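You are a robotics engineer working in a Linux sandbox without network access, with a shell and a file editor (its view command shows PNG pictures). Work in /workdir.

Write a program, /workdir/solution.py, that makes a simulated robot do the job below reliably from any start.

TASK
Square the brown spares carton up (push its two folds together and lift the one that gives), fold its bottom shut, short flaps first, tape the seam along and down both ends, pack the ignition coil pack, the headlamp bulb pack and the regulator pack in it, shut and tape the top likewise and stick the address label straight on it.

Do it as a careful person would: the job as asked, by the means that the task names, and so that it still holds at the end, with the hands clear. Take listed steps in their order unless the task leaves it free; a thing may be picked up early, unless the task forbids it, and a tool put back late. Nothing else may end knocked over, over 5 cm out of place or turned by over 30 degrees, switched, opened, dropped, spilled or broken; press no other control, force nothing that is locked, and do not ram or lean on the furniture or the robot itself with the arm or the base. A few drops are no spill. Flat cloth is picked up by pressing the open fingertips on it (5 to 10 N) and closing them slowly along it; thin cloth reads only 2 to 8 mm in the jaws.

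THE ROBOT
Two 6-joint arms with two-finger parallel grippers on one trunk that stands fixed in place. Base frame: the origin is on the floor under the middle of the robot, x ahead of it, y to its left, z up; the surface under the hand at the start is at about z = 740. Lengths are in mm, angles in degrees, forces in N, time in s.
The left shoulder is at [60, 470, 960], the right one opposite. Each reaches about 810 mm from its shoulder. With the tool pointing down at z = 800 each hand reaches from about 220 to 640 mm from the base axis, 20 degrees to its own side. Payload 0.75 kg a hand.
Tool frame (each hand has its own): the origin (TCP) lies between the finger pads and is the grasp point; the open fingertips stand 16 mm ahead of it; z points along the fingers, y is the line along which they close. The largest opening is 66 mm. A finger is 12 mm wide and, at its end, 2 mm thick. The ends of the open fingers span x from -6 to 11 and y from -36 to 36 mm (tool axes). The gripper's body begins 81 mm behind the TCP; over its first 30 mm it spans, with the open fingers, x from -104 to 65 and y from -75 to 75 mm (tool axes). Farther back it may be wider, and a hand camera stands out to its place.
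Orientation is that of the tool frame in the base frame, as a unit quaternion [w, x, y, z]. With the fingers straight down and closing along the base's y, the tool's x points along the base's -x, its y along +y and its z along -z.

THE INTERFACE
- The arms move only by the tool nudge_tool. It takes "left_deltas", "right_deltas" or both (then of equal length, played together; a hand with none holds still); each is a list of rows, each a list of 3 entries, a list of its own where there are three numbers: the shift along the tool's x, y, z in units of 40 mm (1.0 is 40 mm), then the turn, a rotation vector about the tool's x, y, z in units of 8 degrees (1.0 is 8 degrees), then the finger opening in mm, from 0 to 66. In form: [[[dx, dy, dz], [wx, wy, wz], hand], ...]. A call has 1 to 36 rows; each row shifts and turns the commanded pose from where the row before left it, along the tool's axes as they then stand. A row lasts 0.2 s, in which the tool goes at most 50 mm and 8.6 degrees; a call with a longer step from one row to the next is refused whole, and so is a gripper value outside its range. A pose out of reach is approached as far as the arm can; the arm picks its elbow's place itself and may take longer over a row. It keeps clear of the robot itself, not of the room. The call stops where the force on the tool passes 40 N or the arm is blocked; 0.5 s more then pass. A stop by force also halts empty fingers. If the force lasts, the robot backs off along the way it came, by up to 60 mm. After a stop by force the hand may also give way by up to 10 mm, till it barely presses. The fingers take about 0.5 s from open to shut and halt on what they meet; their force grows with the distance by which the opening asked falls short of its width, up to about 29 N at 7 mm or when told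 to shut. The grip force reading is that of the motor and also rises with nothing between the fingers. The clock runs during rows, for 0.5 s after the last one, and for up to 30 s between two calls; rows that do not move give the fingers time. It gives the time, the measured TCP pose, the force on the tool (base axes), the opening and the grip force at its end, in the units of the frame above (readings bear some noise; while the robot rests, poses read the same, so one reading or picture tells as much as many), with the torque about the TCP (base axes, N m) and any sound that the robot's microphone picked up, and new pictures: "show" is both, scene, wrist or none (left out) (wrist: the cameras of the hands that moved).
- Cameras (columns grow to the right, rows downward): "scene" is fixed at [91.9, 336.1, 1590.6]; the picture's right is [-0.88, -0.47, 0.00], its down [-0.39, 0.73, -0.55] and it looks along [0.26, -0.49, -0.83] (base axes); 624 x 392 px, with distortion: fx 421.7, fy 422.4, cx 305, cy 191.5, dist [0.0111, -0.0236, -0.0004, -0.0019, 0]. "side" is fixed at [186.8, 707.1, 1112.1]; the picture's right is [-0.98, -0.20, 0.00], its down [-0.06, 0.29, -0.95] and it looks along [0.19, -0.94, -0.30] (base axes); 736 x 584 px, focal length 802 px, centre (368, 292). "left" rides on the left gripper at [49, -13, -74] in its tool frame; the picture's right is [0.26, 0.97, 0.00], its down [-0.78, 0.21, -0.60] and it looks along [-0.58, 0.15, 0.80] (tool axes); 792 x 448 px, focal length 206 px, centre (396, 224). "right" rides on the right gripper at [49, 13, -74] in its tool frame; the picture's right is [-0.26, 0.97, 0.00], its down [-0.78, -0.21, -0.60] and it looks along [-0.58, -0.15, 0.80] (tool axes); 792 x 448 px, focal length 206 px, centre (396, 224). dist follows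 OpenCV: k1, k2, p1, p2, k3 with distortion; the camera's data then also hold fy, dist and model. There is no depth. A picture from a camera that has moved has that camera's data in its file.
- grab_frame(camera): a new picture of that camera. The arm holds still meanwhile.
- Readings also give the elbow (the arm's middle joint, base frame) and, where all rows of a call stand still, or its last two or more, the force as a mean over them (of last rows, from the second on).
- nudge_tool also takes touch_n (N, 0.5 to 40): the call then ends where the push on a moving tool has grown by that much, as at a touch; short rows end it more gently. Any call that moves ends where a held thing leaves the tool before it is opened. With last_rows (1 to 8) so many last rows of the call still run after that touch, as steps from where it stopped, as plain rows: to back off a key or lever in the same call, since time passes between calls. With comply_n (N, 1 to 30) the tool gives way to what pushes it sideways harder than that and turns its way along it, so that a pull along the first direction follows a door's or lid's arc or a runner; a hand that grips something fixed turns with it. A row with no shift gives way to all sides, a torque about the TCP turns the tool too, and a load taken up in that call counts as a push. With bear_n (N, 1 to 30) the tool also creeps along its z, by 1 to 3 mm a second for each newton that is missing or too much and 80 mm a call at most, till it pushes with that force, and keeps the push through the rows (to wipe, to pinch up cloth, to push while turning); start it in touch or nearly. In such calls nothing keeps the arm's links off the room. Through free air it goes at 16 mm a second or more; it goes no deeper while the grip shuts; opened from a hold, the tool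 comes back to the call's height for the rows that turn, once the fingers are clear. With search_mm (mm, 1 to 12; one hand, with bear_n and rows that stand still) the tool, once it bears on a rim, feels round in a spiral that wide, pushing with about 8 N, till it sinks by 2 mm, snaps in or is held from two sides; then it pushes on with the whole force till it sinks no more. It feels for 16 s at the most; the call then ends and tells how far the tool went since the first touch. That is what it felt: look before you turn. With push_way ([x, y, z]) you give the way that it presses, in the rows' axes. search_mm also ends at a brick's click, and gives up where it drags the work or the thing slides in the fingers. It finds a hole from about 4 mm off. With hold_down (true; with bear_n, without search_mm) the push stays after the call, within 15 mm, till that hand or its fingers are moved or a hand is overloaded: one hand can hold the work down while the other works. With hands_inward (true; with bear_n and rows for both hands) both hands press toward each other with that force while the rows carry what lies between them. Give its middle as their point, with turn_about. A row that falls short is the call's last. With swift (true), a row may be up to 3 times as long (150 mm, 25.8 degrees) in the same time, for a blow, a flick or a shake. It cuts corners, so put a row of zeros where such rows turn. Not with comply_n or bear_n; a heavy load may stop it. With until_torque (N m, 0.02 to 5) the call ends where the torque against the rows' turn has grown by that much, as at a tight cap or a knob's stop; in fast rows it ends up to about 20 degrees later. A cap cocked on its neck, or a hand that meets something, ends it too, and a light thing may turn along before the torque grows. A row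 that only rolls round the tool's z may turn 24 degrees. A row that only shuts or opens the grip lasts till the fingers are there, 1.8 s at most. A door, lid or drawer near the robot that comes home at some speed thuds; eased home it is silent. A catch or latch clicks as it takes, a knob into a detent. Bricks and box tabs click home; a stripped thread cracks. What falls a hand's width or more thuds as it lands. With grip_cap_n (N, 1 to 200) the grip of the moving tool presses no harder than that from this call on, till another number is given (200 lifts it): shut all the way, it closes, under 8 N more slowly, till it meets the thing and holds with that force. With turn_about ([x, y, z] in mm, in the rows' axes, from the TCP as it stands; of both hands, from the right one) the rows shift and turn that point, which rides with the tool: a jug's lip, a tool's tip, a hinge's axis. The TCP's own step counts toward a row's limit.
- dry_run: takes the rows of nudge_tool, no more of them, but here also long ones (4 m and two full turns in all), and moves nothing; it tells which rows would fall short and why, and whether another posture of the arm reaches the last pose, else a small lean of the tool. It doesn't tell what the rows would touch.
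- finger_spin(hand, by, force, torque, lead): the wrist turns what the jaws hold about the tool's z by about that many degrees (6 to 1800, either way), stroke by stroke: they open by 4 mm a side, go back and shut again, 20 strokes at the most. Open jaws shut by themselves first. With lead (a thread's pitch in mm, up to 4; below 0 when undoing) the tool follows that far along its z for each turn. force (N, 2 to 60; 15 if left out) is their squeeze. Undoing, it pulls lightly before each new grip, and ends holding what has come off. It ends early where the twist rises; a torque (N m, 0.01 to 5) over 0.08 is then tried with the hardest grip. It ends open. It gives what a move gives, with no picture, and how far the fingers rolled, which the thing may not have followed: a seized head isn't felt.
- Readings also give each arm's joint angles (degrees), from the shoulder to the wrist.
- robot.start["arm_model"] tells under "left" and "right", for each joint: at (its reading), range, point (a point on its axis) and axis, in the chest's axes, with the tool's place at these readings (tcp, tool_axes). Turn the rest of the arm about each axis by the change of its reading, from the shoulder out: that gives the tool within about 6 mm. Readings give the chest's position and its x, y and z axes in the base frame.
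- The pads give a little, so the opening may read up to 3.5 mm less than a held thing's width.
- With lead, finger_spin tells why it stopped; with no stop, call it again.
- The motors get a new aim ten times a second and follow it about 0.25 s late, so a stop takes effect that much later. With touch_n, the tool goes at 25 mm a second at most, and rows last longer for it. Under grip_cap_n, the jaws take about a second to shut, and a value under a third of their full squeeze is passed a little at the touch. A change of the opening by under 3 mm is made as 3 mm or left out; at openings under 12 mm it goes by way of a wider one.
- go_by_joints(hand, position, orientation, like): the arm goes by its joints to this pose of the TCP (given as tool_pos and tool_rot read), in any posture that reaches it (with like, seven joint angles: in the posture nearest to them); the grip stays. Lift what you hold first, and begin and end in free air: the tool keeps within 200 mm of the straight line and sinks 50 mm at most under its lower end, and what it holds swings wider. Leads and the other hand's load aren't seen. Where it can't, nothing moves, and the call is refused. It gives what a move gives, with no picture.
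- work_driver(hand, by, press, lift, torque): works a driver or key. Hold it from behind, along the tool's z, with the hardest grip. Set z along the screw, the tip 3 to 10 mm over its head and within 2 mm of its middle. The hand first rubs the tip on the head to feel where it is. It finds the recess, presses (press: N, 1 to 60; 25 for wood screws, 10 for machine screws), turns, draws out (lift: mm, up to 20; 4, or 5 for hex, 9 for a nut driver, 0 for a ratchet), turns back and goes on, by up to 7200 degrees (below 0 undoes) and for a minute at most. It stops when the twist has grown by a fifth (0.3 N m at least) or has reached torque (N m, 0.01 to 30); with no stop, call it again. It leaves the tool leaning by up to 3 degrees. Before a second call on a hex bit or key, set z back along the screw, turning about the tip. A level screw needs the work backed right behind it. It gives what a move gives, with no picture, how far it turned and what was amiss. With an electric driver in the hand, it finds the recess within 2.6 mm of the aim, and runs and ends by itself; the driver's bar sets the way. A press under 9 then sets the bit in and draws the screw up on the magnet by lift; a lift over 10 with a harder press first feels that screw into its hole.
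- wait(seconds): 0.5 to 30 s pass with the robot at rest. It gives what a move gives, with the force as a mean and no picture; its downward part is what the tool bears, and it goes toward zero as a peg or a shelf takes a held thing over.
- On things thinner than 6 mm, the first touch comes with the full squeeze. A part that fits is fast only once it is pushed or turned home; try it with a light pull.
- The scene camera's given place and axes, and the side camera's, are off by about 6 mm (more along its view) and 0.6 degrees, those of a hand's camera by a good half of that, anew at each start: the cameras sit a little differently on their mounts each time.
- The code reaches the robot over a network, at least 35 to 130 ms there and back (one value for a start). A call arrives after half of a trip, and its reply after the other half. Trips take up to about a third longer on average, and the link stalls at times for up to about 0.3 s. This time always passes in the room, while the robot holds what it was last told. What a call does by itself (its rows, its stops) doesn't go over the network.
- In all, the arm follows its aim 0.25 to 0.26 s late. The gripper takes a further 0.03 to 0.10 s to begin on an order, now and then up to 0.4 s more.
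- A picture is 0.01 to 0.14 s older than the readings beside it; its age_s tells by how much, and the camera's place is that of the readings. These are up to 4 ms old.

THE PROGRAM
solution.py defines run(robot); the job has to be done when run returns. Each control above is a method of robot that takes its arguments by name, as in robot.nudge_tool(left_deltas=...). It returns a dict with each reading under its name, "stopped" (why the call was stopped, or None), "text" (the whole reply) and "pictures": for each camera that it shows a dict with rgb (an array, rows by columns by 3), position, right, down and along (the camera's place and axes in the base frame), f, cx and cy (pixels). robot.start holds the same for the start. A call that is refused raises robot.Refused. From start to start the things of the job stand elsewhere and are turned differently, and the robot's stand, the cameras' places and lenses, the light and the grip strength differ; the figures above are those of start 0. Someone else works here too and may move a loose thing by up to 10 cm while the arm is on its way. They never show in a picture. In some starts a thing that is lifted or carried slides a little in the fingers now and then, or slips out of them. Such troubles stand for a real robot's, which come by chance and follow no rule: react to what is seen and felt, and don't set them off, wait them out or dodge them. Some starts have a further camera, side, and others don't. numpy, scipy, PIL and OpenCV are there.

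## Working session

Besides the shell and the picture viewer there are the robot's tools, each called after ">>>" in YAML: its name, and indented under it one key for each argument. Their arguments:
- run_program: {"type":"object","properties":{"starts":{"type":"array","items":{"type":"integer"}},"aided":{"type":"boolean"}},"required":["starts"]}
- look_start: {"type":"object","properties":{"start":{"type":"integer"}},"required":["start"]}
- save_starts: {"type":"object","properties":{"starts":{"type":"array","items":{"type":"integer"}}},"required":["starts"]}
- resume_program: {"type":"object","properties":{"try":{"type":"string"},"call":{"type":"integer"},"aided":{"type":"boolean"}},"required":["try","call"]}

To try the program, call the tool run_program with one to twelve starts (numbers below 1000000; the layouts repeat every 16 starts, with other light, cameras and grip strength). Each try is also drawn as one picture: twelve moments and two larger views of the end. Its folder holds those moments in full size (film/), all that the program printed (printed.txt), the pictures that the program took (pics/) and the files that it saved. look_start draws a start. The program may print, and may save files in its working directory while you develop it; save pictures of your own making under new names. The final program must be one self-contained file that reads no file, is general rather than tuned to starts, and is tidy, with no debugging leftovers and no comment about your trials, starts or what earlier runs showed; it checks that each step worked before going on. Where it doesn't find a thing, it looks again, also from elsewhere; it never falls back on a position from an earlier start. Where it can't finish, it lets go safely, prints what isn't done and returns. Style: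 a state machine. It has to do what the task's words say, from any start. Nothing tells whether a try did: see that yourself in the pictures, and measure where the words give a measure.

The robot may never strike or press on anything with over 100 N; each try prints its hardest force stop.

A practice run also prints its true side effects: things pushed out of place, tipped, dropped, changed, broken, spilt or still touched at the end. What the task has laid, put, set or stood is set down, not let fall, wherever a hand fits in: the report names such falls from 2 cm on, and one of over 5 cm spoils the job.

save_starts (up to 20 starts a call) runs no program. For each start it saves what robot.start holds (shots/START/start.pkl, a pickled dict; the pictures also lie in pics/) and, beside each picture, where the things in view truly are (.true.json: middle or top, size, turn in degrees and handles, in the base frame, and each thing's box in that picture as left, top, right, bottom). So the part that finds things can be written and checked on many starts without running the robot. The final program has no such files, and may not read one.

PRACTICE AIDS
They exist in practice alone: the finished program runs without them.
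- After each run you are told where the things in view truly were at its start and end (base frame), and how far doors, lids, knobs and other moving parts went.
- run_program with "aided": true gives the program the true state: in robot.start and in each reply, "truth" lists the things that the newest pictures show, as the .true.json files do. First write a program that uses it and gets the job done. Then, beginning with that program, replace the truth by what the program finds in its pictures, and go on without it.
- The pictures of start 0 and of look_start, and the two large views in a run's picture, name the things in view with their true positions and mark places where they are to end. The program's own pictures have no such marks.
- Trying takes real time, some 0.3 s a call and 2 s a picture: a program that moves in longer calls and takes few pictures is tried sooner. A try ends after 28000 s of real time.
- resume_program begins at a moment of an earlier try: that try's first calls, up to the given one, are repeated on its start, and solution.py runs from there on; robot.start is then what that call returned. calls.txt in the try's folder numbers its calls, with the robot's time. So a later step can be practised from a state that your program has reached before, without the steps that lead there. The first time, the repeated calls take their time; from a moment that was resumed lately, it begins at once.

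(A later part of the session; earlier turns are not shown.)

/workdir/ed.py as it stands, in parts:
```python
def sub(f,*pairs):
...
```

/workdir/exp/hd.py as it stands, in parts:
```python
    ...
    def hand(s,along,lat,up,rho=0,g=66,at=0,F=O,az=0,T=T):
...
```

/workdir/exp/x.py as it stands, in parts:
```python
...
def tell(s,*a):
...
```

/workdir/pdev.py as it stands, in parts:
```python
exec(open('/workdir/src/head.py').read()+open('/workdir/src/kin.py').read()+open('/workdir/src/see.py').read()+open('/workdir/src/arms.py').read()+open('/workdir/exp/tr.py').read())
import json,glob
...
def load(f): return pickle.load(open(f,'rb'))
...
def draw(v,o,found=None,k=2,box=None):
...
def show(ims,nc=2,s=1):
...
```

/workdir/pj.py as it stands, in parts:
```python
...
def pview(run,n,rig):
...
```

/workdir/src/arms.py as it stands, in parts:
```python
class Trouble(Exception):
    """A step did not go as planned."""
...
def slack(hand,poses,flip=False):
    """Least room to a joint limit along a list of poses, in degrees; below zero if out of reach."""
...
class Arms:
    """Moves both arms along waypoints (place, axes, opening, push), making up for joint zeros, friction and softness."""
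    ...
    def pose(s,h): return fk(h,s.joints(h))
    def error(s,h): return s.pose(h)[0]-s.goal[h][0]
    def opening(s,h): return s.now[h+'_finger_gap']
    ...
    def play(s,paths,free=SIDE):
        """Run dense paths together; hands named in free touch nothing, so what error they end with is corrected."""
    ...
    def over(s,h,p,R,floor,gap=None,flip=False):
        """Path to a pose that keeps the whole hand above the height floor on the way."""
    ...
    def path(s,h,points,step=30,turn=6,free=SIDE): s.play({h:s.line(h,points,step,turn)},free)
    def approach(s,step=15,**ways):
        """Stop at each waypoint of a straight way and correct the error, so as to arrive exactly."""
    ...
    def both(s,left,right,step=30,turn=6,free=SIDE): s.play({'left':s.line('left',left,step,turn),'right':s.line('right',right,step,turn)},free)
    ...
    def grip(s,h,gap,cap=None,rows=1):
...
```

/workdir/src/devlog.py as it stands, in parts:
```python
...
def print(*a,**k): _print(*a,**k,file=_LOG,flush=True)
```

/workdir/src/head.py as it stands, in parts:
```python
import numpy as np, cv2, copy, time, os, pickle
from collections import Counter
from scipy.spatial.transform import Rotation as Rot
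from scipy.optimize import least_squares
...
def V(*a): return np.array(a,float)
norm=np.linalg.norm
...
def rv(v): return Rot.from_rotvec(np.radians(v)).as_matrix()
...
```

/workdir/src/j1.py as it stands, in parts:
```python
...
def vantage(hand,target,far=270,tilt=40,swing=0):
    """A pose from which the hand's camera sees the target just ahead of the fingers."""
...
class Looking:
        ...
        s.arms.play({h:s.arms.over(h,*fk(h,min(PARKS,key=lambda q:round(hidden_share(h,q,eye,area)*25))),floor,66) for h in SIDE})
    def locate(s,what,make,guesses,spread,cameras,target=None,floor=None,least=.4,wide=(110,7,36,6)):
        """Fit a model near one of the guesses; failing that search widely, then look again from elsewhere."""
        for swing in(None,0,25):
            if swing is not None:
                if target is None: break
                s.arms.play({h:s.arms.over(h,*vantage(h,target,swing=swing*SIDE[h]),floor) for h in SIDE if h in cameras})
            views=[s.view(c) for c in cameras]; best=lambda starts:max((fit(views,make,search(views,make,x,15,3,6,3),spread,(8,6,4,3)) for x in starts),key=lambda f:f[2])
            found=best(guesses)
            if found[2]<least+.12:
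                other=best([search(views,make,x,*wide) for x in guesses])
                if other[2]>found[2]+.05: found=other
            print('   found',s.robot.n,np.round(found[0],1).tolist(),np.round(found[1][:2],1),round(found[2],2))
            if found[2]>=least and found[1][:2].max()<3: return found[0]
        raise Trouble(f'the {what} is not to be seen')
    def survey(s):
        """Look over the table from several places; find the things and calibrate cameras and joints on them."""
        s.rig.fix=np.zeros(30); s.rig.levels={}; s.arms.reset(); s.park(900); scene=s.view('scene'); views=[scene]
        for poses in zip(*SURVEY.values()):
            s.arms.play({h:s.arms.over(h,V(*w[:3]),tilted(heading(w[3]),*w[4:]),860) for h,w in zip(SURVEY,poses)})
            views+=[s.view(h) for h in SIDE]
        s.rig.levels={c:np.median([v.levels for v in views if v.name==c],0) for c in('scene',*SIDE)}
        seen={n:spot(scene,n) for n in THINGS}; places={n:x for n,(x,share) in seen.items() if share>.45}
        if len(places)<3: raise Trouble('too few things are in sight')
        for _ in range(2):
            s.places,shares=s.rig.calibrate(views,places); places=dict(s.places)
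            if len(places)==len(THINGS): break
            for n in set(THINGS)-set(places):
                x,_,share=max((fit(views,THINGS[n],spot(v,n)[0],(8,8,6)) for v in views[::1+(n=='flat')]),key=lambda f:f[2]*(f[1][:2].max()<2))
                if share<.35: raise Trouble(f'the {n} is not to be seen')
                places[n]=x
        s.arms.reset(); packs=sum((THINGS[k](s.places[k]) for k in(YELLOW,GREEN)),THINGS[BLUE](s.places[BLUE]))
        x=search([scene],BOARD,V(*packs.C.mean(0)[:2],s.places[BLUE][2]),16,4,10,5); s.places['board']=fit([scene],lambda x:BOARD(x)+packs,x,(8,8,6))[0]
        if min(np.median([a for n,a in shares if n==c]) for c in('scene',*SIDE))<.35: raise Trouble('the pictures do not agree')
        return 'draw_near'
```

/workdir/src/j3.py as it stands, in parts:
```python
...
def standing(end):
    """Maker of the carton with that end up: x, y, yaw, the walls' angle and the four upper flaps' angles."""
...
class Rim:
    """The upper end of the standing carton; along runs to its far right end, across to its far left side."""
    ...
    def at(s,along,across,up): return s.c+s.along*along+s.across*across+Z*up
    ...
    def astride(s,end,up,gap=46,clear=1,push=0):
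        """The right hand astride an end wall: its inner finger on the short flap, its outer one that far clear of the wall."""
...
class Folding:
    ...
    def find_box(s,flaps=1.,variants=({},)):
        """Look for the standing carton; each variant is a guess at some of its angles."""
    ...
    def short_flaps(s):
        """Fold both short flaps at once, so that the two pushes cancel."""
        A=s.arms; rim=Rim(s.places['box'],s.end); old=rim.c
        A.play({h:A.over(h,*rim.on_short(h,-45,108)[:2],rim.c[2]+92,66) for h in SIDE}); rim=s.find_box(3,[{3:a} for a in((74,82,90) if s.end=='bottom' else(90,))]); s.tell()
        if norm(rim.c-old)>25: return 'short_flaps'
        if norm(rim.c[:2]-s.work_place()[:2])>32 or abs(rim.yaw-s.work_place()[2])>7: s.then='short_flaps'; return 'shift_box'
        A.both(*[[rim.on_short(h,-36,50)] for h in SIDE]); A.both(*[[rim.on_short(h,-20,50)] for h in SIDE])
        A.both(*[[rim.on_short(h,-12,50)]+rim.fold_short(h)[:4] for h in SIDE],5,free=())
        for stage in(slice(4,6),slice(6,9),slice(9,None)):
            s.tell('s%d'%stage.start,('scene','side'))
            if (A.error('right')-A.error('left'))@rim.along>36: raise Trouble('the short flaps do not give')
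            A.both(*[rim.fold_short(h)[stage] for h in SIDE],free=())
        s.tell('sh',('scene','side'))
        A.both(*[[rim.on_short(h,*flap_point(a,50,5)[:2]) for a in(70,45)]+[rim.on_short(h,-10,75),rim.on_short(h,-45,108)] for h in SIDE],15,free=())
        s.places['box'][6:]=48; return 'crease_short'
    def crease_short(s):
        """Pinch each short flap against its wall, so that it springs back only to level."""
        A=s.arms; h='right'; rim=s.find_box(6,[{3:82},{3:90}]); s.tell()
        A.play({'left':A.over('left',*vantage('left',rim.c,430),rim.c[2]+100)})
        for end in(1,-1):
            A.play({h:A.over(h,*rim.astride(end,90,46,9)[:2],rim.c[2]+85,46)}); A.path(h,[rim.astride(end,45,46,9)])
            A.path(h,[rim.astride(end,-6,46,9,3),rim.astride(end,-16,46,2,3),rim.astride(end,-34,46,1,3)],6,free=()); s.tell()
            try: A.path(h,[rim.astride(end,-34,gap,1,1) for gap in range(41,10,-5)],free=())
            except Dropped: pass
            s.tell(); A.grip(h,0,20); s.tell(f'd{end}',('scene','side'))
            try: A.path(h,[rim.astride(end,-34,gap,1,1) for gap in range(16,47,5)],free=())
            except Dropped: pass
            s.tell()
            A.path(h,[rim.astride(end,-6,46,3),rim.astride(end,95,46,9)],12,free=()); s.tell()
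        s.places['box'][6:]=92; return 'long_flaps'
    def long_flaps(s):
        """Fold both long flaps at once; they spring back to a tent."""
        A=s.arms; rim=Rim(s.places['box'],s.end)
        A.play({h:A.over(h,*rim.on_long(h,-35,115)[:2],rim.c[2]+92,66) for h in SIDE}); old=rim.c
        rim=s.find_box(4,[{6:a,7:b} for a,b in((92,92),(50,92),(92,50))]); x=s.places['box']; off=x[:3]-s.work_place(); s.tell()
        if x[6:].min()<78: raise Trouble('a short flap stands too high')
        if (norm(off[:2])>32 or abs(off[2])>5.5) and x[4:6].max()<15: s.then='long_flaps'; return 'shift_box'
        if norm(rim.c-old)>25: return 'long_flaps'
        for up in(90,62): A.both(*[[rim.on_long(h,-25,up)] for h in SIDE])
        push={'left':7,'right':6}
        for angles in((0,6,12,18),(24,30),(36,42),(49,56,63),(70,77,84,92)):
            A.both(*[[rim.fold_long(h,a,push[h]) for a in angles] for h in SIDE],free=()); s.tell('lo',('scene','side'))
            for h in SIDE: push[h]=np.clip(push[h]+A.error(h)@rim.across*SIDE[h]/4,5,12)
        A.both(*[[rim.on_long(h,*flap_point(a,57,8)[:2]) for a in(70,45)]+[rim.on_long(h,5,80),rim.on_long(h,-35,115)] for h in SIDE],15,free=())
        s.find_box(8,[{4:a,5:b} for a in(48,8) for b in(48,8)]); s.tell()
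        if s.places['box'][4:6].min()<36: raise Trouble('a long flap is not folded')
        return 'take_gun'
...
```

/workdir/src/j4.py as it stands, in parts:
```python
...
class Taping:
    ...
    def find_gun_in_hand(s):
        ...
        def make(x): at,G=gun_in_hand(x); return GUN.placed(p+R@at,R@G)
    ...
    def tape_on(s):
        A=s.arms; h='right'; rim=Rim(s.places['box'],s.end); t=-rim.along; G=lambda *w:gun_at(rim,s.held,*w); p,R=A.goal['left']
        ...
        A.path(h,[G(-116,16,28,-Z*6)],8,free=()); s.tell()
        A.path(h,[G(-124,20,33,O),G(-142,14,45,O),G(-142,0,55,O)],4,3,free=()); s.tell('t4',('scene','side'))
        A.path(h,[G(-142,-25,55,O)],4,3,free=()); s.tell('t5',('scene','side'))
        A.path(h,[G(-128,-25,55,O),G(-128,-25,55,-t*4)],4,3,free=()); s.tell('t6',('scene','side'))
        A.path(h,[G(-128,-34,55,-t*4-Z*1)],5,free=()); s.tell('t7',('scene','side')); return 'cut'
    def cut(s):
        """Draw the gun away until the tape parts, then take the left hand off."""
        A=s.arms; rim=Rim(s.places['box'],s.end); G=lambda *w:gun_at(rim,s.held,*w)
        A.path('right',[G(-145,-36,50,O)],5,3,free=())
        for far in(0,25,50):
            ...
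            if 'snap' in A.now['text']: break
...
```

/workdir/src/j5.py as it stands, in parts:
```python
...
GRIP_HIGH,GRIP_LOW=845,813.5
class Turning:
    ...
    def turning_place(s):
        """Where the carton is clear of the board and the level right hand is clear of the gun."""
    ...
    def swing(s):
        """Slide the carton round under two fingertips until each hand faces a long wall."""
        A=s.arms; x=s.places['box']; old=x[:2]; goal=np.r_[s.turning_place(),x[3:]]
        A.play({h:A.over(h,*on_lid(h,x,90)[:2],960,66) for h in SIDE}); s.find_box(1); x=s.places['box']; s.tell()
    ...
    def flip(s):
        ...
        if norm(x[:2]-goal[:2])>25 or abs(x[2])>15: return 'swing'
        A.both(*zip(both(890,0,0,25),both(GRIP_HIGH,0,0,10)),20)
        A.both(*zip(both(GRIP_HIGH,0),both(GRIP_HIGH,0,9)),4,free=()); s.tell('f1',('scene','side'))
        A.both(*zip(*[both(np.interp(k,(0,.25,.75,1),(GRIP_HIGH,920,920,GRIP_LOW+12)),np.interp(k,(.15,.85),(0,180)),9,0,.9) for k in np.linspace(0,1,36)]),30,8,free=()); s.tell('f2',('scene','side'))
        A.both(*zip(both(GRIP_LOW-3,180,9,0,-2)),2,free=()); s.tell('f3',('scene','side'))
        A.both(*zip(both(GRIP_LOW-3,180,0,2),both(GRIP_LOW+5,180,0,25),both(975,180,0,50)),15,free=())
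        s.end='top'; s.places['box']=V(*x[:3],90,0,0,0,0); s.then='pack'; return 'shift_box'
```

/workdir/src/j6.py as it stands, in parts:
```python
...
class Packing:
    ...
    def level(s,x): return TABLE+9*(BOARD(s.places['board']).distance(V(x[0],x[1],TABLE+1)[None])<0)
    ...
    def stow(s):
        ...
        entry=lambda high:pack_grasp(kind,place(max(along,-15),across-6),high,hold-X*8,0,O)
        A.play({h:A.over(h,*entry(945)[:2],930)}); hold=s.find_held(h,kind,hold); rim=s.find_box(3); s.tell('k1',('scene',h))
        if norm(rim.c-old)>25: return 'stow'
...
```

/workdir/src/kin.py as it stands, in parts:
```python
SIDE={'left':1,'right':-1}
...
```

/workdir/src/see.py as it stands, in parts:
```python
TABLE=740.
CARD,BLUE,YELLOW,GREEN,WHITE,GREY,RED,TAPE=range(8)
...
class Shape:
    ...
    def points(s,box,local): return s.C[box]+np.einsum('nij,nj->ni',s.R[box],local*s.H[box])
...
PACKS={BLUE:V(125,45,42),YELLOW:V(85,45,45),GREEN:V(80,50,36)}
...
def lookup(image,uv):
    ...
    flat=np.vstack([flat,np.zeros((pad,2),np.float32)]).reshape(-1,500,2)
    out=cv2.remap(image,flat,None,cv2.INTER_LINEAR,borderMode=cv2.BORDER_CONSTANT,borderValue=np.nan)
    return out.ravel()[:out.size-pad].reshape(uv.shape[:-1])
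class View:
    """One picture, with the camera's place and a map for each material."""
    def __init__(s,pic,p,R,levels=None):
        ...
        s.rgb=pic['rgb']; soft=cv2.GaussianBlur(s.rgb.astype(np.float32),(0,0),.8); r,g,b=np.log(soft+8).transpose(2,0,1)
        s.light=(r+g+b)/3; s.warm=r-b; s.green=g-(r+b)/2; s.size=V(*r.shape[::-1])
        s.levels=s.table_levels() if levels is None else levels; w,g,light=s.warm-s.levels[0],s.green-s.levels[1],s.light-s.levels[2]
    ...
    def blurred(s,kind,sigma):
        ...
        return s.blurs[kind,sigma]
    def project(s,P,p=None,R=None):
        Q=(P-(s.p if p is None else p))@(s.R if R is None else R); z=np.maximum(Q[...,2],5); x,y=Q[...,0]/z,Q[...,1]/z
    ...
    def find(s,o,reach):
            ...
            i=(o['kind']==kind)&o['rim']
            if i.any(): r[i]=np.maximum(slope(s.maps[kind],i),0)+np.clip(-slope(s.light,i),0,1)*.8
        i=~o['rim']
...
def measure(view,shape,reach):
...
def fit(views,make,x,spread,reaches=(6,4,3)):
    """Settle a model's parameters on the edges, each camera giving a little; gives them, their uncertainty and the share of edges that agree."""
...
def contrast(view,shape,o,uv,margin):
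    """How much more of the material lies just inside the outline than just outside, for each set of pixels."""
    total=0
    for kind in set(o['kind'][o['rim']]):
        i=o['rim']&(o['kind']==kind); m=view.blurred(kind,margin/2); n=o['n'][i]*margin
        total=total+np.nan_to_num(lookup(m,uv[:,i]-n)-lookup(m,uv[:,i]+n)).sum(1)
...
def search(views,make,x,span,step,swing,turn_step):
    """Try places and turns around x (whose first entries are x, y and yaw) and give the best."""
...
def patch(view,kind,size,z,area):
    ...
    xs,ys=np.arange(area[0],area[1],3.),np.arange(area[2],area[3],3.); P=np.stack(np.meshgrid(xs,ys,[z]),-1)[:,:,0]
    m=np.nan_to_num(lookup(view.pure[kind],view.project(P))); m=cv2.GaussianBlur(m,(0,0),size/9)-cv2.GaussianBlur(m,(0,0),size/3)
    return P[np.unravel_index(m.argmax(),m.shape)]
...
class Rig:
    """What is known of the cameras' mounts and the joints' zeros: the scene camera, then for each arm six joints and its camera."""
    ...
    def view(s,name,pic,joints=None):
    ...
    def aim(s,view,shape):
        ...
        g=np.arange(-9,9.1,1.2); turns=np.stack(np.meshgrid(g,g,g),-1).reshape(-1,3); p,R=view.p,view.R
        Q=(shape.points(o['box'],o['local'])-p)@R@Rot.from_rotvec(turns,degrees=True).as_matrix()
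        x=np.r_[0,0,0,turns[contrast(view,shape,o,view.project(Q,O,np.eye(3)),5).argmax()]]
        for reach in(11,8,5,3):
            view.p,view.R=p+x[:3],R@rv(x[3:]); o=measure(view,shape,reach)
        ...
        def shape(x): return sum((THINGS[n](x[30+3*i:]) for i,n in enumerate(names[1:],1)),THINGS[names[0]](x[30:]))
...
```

```bash
cd /workdir && cat ed.py && python3 - <<'E'
from ed import sub
sub('see.py',"out=cv2.remap(image,flat","out=cv2.remap(np.asarray(image,np.float32),flat")
s=open('src/see.py').read()
a=s.index("        s.light=(r+g+b)/3; s.warm=r-b"); b=s.index("    def project(s,P")
s=s[:a]+'''        s.size=V(*r.shape[::-1]); s.light=(r+g+b)/3; warm,green=r-b,g-(r+b)/2; s.levels=s.table_levels(warm,green) if levels is None else levels
        s.warm,s.green=np.float32(warm-s.levels[0]),np.float32(green-s.levels[1]); s.maps={}
        s.dark=cv2.dilate(np.uint8((s.light<4.3)&(s.warm<-.2)&(s.warm>-.75)&(s.green<.15)),np.ones((3,3)))
    def table_levels(s,warm,green):
        """Warmth, greenness and brightness of the bare table."""
        uv=s.project(np.stack(np.meshgrid(np.arange(270,640,6.),np.arange(-640,380,6.),[TABLE]),-1).reshape(-1,3))
        light,warm,green=(lookup(m,uv) for m in(s.light,cv2.GaussianBlur(warm,(0,0),2),green))
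        lit=light>np.nanpercentile(light,80)-.6; mid=np.percentile(warm[lit],60); lit&=(warm>mid-.2)&(warm<mid+.1)
        return V(np.percentile(warm[lit],35),np.median(green[lit]),np.median(light[lit]))
    def colour(s,kind):
        """How well each pixel has the material's own colour."""
        channels={'warm':s.warm,'green':s.green,'light':s.light-np.float32(s.levels[2])}
        return np.prod([ramp(channels[name],a,b) for name,a,b in COLOURS[kind]],0)
    def material(s,kind,blur=0):
        """How well each pixel fits the material, its print and shading included."""
        if (kind,blur) not in s.maps:
            if blur: m=cv2.GaussianBlur(np.float32(s.material(kind)),(0,0),blur)
            elif kind==CARD: m=ramp(s.warm,-.03,.2)*1.3*(1-.7*ramp(s.warm,.5,.75))
            else: m=s.colour(kind)
            if kind in PACKS and not blur: m=np.maximum(m,np.maximum(ramp(s.warm,-.08,-.3),ramp(s.warm,.3,.6))*np.clip(cv2.GaussianBlur(m,(0,0),5)*6,0,.9))
            s.maps[kind,blur]=np.float16(m)
        return s.maps[kind,blur]
'''+s[b:]
s=s.replace('''class View:''','''def ramp(x,a,b): return np.clip((x-a)/(b-a),0,1)
COLOURS={CARD:(('warm',.03,.12),('warm',.45,.3)),BLUE:(('warm',-.8,-1.3),),YELLOW:(('warm',.3,.9),('green',.1,.3)),GREEN:(('green',.15,.35),('warm',-.2,-.5)),
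         RED:(('green',-.1,-.5),('warm',.1,.4)),TAPE:(('warm',.2,.7),('green',.45,.3)),WHITE:(('warm',-.08,-.22),('light',-.35,.05))}
class View:''')
s=s.replace("slope(s.maps[kind],i)","slope(s.material(kind),i)").replace("m=view.blurred(kind,margin/2)","m=np.float32(view.material(kind,margin/2))").replace("lookup(view.pure[kind],","lookup(view.colour(kind),")
s=s.replace('''        Q=(shape.points(o['box'],o['local'])-p)@R@Rot.from_rotvec(turns,degrees=True).as_matrix()
        x=np.r_[0,0,0,turns[contrast(view,shape,o,view.project(Q,O,np.eye(3)),5).argmax()]]
''','''        Q=(shape.points(o['box'],o['local'])-p)@R
        scores=[contrast(view,shape,o,view.project(Q@rv(some),O,np.eye(3)),5) for some in np.split(turns,8)]; view.maps.clear(); x=np.r_[O,turns[np.argmax(scores)]]
''')
open('src/see.py','w').write(s)
E
grep -n "pure\|blurred\|\.maps" src/*.py | cut -c1-120; python3 o15.py 101_start2
```

```text
def sub(f,*pairs):
    f='/workdir/src/'+f; s=open(f).read()
    for a,b in zip(pairs[::2],pairs[1::2]):
        assert a in s,(f,a); s=s.replace(a,b)
    open(f,'w').write(s)
src/see.py:59:        s.warm,s.green=np.float32(warm-s.levels[0]),np.float32(green-s.levels[1]); s.maps={}
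src/see.py:73:        if (kind,blur) not in s.maps:
src/see.py:78:            s.maps[kind,blur]=np.float16(m)
src/see.py:79:        return s.maps[kind,blur]
src/see.py:229:        scores=[contrast(view,shape,o,view.project(Q@rv(some),O,np.eye(3)),5) for some in np.split(turns,
98
views 173 0.1782515048980713
spot 178 1.613612174987793
cal 238 15.514264345169067 {'flat': '401 -174 -97', 'gun': '506 -504 16', 'label': '586 199 -28', 1: '391 220 -2', 2: '342 114 -92', 3: '432 110 88'} 83 78 83 83 77 63 73 64 66 84 79
```

```bash
cd /workdir && python3 - <<'E'
from ed import sub
sub('see.py',"s.maps[kind,blur]=np.float16(m)","s.maps[kind,blur]=m","cv2.GaussianBlur(np.float32(s.material(kind)),","cv2.GaussianBlur(s.material(kind),","m=np.float32(view.material(kind,margin/2))","m=view.material(kind,margin/2)",
"; view.maps.clear(); x=np.r_","; x=np.r_","cv2.remap(np.asarray(image,np.float32),flat","cv2.remap(image,flat",
"s.dark=cv2.dilate(np.uint8(","s.dark=cv2.dilate(np.float32(")
E
python3 o15.py 101_start2; cat > o16.py <<'E'
from pj import *
import re,sys,glob
# flap hypotheses at the first look of crease_short / long_flaps
for run in sys.argv[1:]:
    L=open(f'runs/{run}/log.txt').read().split('\n'); d=load(f'runs/{run}/job.pkl')
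    for v in d.values():
        j,a,r,n,T,_=pickle.loads(v)
        if j['state'] not in('crease_short',): continue
        rig=Rig(); rig.__dict__.update(r); m=next(int(l.split()[1]) for l in L if l.startswith('   found') and int(l.split()[1])>n)
        views=[pview(run,k,rig)[0] for k in(m-2,m-1,m)]; x=j['places']['box']; out=[]
        for a6,a7 in((45,45),(2,45),(45,2),(2,2),(95,45),(45,95),(95,95)):
            g=np.r_[x[:3],87 if j['end']=='bottom' else 92,0,0,a6,a7]; make=standing(j['end'])
            f=fit(views,make,search(views,make,g,15,3,6,3),(8,8,5,4,2,2,2,2),(8,6,4,3)); out.append(round(f[2]*100))
        print(run,j['end'],out)
E
python3 o16.py 101_start{0,3,4,5,7,8}
```

```text
98
views 186 0.14245367050170898
spot 195 1.512915849685669
cal 418 13.477269649505615 {'flat': '401 -174 -97', 'gun': '506 -505 16', 'label': '586 199 -28', 1: '391 220 -2', 2: '342 114 88', 3: '432 110 88'} 82 78 83 83 77 63 73 64 66 84 79
101_start0 bottom [51, 50, 41, 44, 48, 40, 38]
101_start0 top [47, 57, 42, 49, 44, 42, 36]
101_start3 bottom [49, 64, 49, 57, 49, 47, 40]
101_start3 bottom [52, 49, 52, 52, 58, 55, 61]
101_start3 top [65, 64, 48, 59, 52, 49, 41]
101_start4 bottom [53, 51, 41, 42, 46, 43, 44]
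101_start4 top [11, 12, 11, 12, 13, 10, 12]
101_start5 bottom [57, 62, 45, 52, 56, 50, 43]
101_start5 top [61, 70, 54, 53, 55, 54, 38]
101_start7 bottom [55, 63, 50, 54, 52, 54, 43]
101_start7 top [57, 64, 48, 53, 51, 51, 43]
101_start8 bottom [45, 57, 47, 52, 46, 38, 32]
101_start8 top [62, 64, 46, 47, 53, 43, 36]
```

```bash
cd /workdir && python3 - <<'E'
from ed import sub
sub('see.py',"np.split(turns,8)]; x=np.r_","np.split(turns,8)]; view.maps.clear(); x=np.r_")
E
cat > o17.py <<'E'
from pj import *
import re,sys,glob
run=sys.argv[1]; L=open(f'runs/{run}/log.txt').read().split('\n'); d=load(f'runs/{run}/job.pkl'); ims=[]
for v in d.values():
    j,a,r,n,T,_=pickle.loads(v)
    if j['state']!='crease_short' or j['end']!='top': continue
    rig=Rig(); rig.__dict__.update(r); m=next(int(l.split()[1]) for l in L if l.startswith('   found') and int(l.split()[1])>n)
    views=[pview(run,k,rig)[0] for k in(m-2,m-1,m)]; x=j['places']['box']; make=standing(j['end'])
    g=np.r_[x[:3],92,0,0,41,47]; f=fit(views,make,search(views,make,g,15,3,6,3),(8,8,5,4,.2,.2,.2,.2),(8,6,4,3)); print(f)
    for w,k in zip(views,(3,1,1)):
        o=measure(w,make(f[0]),3); ims.append(draw(w,o,(o['at'],o['clear']),k,(560,420)) if k>1 else draw(w,o,(o['at'],o['clear']),1)[:420,100:660])
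show(ims,3,.85)
E
python3 o17.py 101_start5
```

```text
(array([ 367.4, -183.4,  -49.1,   93. ,   -0. ,    0.1,   41. ,   47. ]), array([0.8, 0.8, 0.2, 0.3, 0.2, 0.2, 0.2, 0.2]), np.float64(0.656796248500097))
```

View /workdir/v/m.png

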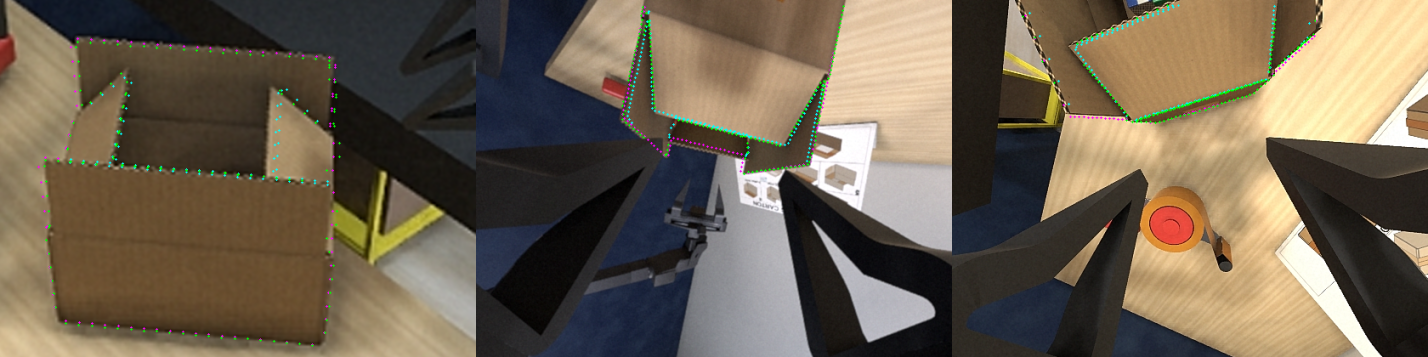

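```bash
cd /workdir && python3 - <<'E'
from ed import sub
s=open('src/j1.py').read(); a=s.index("        for swing in(None,0,25):"); b=s.index("    def survey(s):")
s=s[:a]+'''        A=s.arms; home={h:A.goal[h] for h in SIDE if h in cameras and not A.load[h][0]}
        for swing in(None,0,25) if home else(None,):
            if swing is not None: A.play({h:A.over(h,*vantage(h,target,swing=swing*SIDE[h]),floor) for h in home})
            views=[s.view(c) for c in cameras]; best=lambda starts:max((fit(views,make,search(views,make,x,15,3,6,3),spread,(8,6,4,3)) for x in starts),key=lambda f:f[2])
            found=best(guesses)
            if found[2]<least+.12:
                other=best([search(views,make,x,*wide) for x in guesses])
                if other[2]>found[2]+.05: found=other
            print('   found',s.robot.n,np.round(found[0],1).tolist(),np.round(found[1][:2],1),round(found[2],2))
            if found[2]>=least and found[1][:2].max()<3:
                if swing is not None and norm(found[0][:2]-guesses[0][:2])<25: A.play({h:A.over(h,*home[h],floor) for h in home})
                return found[0]
        raise Trouble(f'the {what} is not to be seen')
'''+s[b:]
s=s.replace("cameras,target=None,floor=None,","cameras,target,floor,")
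open('src/j1.py','w').write(s)
s=open('src/j3.py').read(); a=s.index("    def crease_short(s):"); b=s.index("    def long_flaps(s):")
s=s[:a]+'''    def crease_short(s):
        """Pinch a short flap against its wall, so that it springs back only to level."""
        A=s.arms; h='right'; end=1 if s.places['box'][7]<75 else -1; rim=Rim(s.places['box'],s.end); old=rim.c; at=lambda *w:rim.astride(end,*w)
        A.play({h:A.over(h,*at(90,46,9)[:2],rim.c[2]+85,46),'left':A.over('left',*vantage('left',rim.c,430),rim.c[2]+100)})
        rim=s.find_box(2,[{3:82},{3:90}]); s.tell()
        if norm(rim.c-old)>25: return 'crease_short'
        A.approach(right=[at(70,46,9),at(48,46,9)])
        for way in([at(-6,46,9,3),at(-16,46,2,3)],[at(-34,46,1,3)]):
            A.path(h,way,6,free=()); s.tell()
            if A.error(h)[2]>9: raise Trouble('the fingers do not get down beside the end wall')
        with suppress(Dropped): A.path(h,[at(-34,gap,1,1) for gap in range(41,10,-5)],free=())
        A.grip(h,0,20); layers=A.opening(h)/3.5; s.tell(f'd{end}',('scene','side'))
        with suppress(Dropped): A.path(h,[at(-34,gap,1,1) for gap in range(16,47,5)],free=())
        A.path(h,[at(-6,46,3),at(95,46,9)],12,free=()); s.tell()
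        if not 1.5<layers<3: raise Trouble('the short flap was not pinched')
        s.places['box'][7 if end>0 else 6]=96; return 'crease_short' if end>0 else 'long_flaps'
'''+s[b:]
open('src/j3.py','w').write(s)
sub('j3.py',"rim=s.find_box(4,[{6:a,7:b} for a,b in((92,92),(50,92),(92,50))]);","rim=s.find_box(3);","        if x[6:].min()<78: raise Trouble('a short flap stands too high')\n","","s.places['box'][6:]=48;","s.places['box'][6:]=44;")
sub('head.py',"from collections import Counter","from collections import Counter\nfrom contextlib import suppress")
sub('j4.py','''        A.path(h,[G(-124,20,33,O),G(-142,14,45,O),G(-142,0,55,O)],4,3,free=()); s.tell('t4',('scene','side'))
        A.path(h,[G(-142,-25,55,O)],4,3,free=()); s.tell('t5',('scene','side'))
        A.path(h,[G(-128,-25,55,O),G(-128,-25,55,-t*4)],4,3,free=()); s.tell('t6',('scene','side'))
        A.path(h,[G(-128,-34,55,-t*4-Z*1)],5,free=()); s.tell('t7',('scene','side')); return 'cut'
''','''        A.path(h,[G(-124,20,33,O),G(-146,16,45,O),G(-152,5,55,O)],4,3,free=()); s.find_gun_in_hand(); s.tell('t4',('scene','side',h))
        for up in(-17,-23):
            A.path(h,[G(-150,up,55,O)],4,3,free=()); up-=A.error(h)[2]+2; A.path(h,[G(-143,up,55,O)],4,3,free=()); s.tell('t5',('scene','side'))
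            A.path(h,[G(-130,up,55,O),G(-130,up,55,-t*4)],4,3,free=()); gap='snap' in A.now['text']; s.tell('t6',('scene','side'))
            if gap: A.path(h,[G(-130,up+12,55,-t*4)],4,free=()); s.tell()
            A.path(h,[G(-130,-35,55,-t*4-Z*1)],5,free=()); s.tell('t7',('scene','side'))
            if A.error(h)[2]<9: return 'cut'
            A.path(h,[G(-152,5,55,O)],4,3,free=())
        raise Trouble('the roller hangs on the edge')
''',"G(-145,-36,50,O)","G(-150,-36,50,O)")
sub('j5.py','''        A.both(*zip(both(890,0,0,25),both(GRIP_HIGH,0,0,10)),20)
''','''        roll=[both(np.interp(k,(0,.25,.75,1),(GRIP_HIGH,920,920,GRIP_LOW+12)),np.interp(k,(.15,.85),(0,180)),9,0,.9) for k in np.linspace(0,1,36)]
        away=[both(GRIP_LOW-3,180,0,2),both(GRIP_LOW+5,180,0,25),both(975,180,0,50)]
        if slack('right',[w[1] for w in roll+away])<1: return 'swing'
        A.both(*zip(both(890,0,0,25),both(GRIP_HIGH,0,0,10)),20)
''',"A.both(*zip(*[both(np.interp(k,(0,.25,.75,1),(GRIP_HIGH,920,920,GRIP_LOW+12)),np.interp(k,(.15,.85),(0,180)),9,0,.9) for k in np.linspace(0,1,36)]),30,8,free=())","A.both(*zip(*roll),30,8,free=())",
"A.both(*zip(both(GRIP_LOW-3,180,0,2),both(GRIP_LOW+5,180,0,25),both(975,180,0,50)),15,free=())","A.both(*zip(*away),15,free=())",
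"goal=np.r_[s.turning_place(),x[3:]]","goal=np.r_[s.turning_place()+Z*4,x[3:]]")
open('src/j9.py','w').write('''
RETRY={'square':'draw_near','place_box':'shift_box','short_flaps':'spread','crease_short':'spread',
       'hold_flaps':'aim_gun','tape':'aim_gun','tape_on':'aim_gun','cut':'put_gun'}
class Job(Looking,Erecting,Folding,Taping,Turning,Packing,Labelling):
    def __init__(s,robot):
        s.robot=robot; s.rig=Rig(); s.arms=Arms(robot,s.rig); s.eye=None; s.places={}; s.unpacked=list(PACKS); s.end=None; s.state='survey'
        s.failures=Counter(); s.failed=s.then=None
    def let_go(s):
        """Take all push off and back the hands away; what is being carried stays in the hand."""
        A=s.arms; A.both(*[[A.pose(h)+(None,O)] for h in SIDE],free=())
        for h in SIDE:
            if A.load[h][0]: continue
            if A.gap[h]==0 and A.opening(h)>1: A.grip(h,min(66,A.opening(h)+20),200)
            p,R=A.goal[h]; back=next((d for d in(100,60,30,15) if slack(h,[(p-R[:,2]*d+Z*5,R)])>0),0); A.path(h,[(p-R[:,2]*back+Z*5,R)],15,free=())
    def recover(s):
        s.let_go(); return RETRY.get(s.failed,s.failed)
    def step(s):
        try: s.state=getattr(s,s.state)()
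        except (Trouble,s.robot.Refused) as trouble:
            print(f'{s.state}: {trouble}'); s.failures[s.state]+=1; s.tell('tr%d'%s.failures.total(),('scene','side','left','right'))
            if s.state!='recover': s.failed=s.state
            s.state='recover' if s.failures[s.state]<3 and not isinstance(trouble,Dropped) else None
    def work(s):
        for _ in range(90):
            if s.state: s.step()
def run(robot):
    Job(robot).work()
''')
E
python3 mock.py 100_start1 2 square 60 2>&1 | grep -v "warn: the \(pack\|wall\|handle\)" | cut -c1-100| sed -n '1,22p;38,60p'; ./mk.sh '' ''
```

```text
plan 10 70 20 0
gave 14 370.05709019014887 8.261222330937528
square calls 14 t 37 {'left': 7, 'jump': 4, 'stand': 99, 'right': 35}
upend calls 21 t 52 {'right': 34, 'jump': 9, 'stand': 18}
place_box calls 24 t 57 {'right': 25, 'jump': 5, 'stand': 99}
short_flaps calls 32 t 75 {'left': 29, 'jump': 11, 'stand': 79, 'right': 16}
   warn: the short flap was not pinched
crease_short calls 41 t 92 {'right': 16, 'jump': 10, 'stand': 99, 'left': 49}
   warn: the short flap was not pinched
crease_short calls 50 t 108 {'right': 48, 'jump': 5, 'stand': 65, 'left': 65}
long_flaps calls 59 t 121 {'left': 33, 'jump': 10, 'stand': 87, 'right': 47}
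take_gun calls 67 t 137 {'right': 24, 'jump': 6, 'stand': 99}
aim_gun calls 68 t 145 {'right': 23, 'jump': 10, 'stand': 99, 'left': 39}
hold_flaps calls 70 t 149 {'left': 35, 'jump': 4, 'stand': 84}
tape calls 76 t 165 {'right': 52, 'jump': 7, 'stand': 99}
tape_on calls 86 t 194 {'left': 32, 'jump': 12, 'stand': 84, 'right': 18}
cut calls 89 t 201 {'right': 25, 'jump': 2, 'stand': 99, 'left': 32}
put_gun calls 98 t 224 {'left': 34, 'jump': 10, 'stand': 99, 'right': 15}
swing calls 103 t 241 {'left': 34, 'jump': 6, 'stand': 83, 'right': 31}
flip calls 109 t 266 {'left': 24, 'jump': 11, 'stand': 90, 'right': 13}
shift_box calls 113 t 274 {'right': 24, 'jump': 10, 'stand': 99, 'left': 45}
place_box calls 116 t 279 {'right': 29, 'jump': 5, 'stand': 66}
   warn: the short flap was not pinched
crease_short calls 222 t 457 {'right': 37, 'jump': 10, 'stand': 99, 'left': 50}
   warn: the short flap was not pinched
crease_short calls 231 t 473 {'right': 44, 'jump': 5, 'stand': 44, 'left': 71}
long_flaps calls 240 t 486 {'left': 25, 'jump': 10, 'stand': 54, 'right': 39}
take_gun calls 248 t 502 {'right': 24, 'jump': 4, 'stand': 99}
aim_gun calls 249 t 509 {'right': 23, 'jump': 11, 'stand': 99, 'left': 35}
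hold_flaps calls 251 t 514 {'left': 28, 'jump': 3, 'stand': 38}
tape calls 257 t 529 {'right': 63, 'jump': 6, 'stand': 99}
tape_on calls 267 t 559 {'left': 23, 'jump': 12, 'stand': 38, 'right': 25}
cut calls 270 t 566 {'right': 31, 'jump': 2, 'stand': 80, 'left': 23}
put_gun calls 279 t 592 {'left': 27, 'jump': 5, 'stand': 99, 'right': 22}
take_label calls 287 t 607 {'left': 32, 'jump': 6, 'stand': 44}
lay_label calls 296 t 641 {'left': 25, 'jump': 6, 'stand': 22, 'right': 33}
press_label calls 304 t 685 {'right': 41, 'jump': 13, 'stand': 69, 'left': 47}
```

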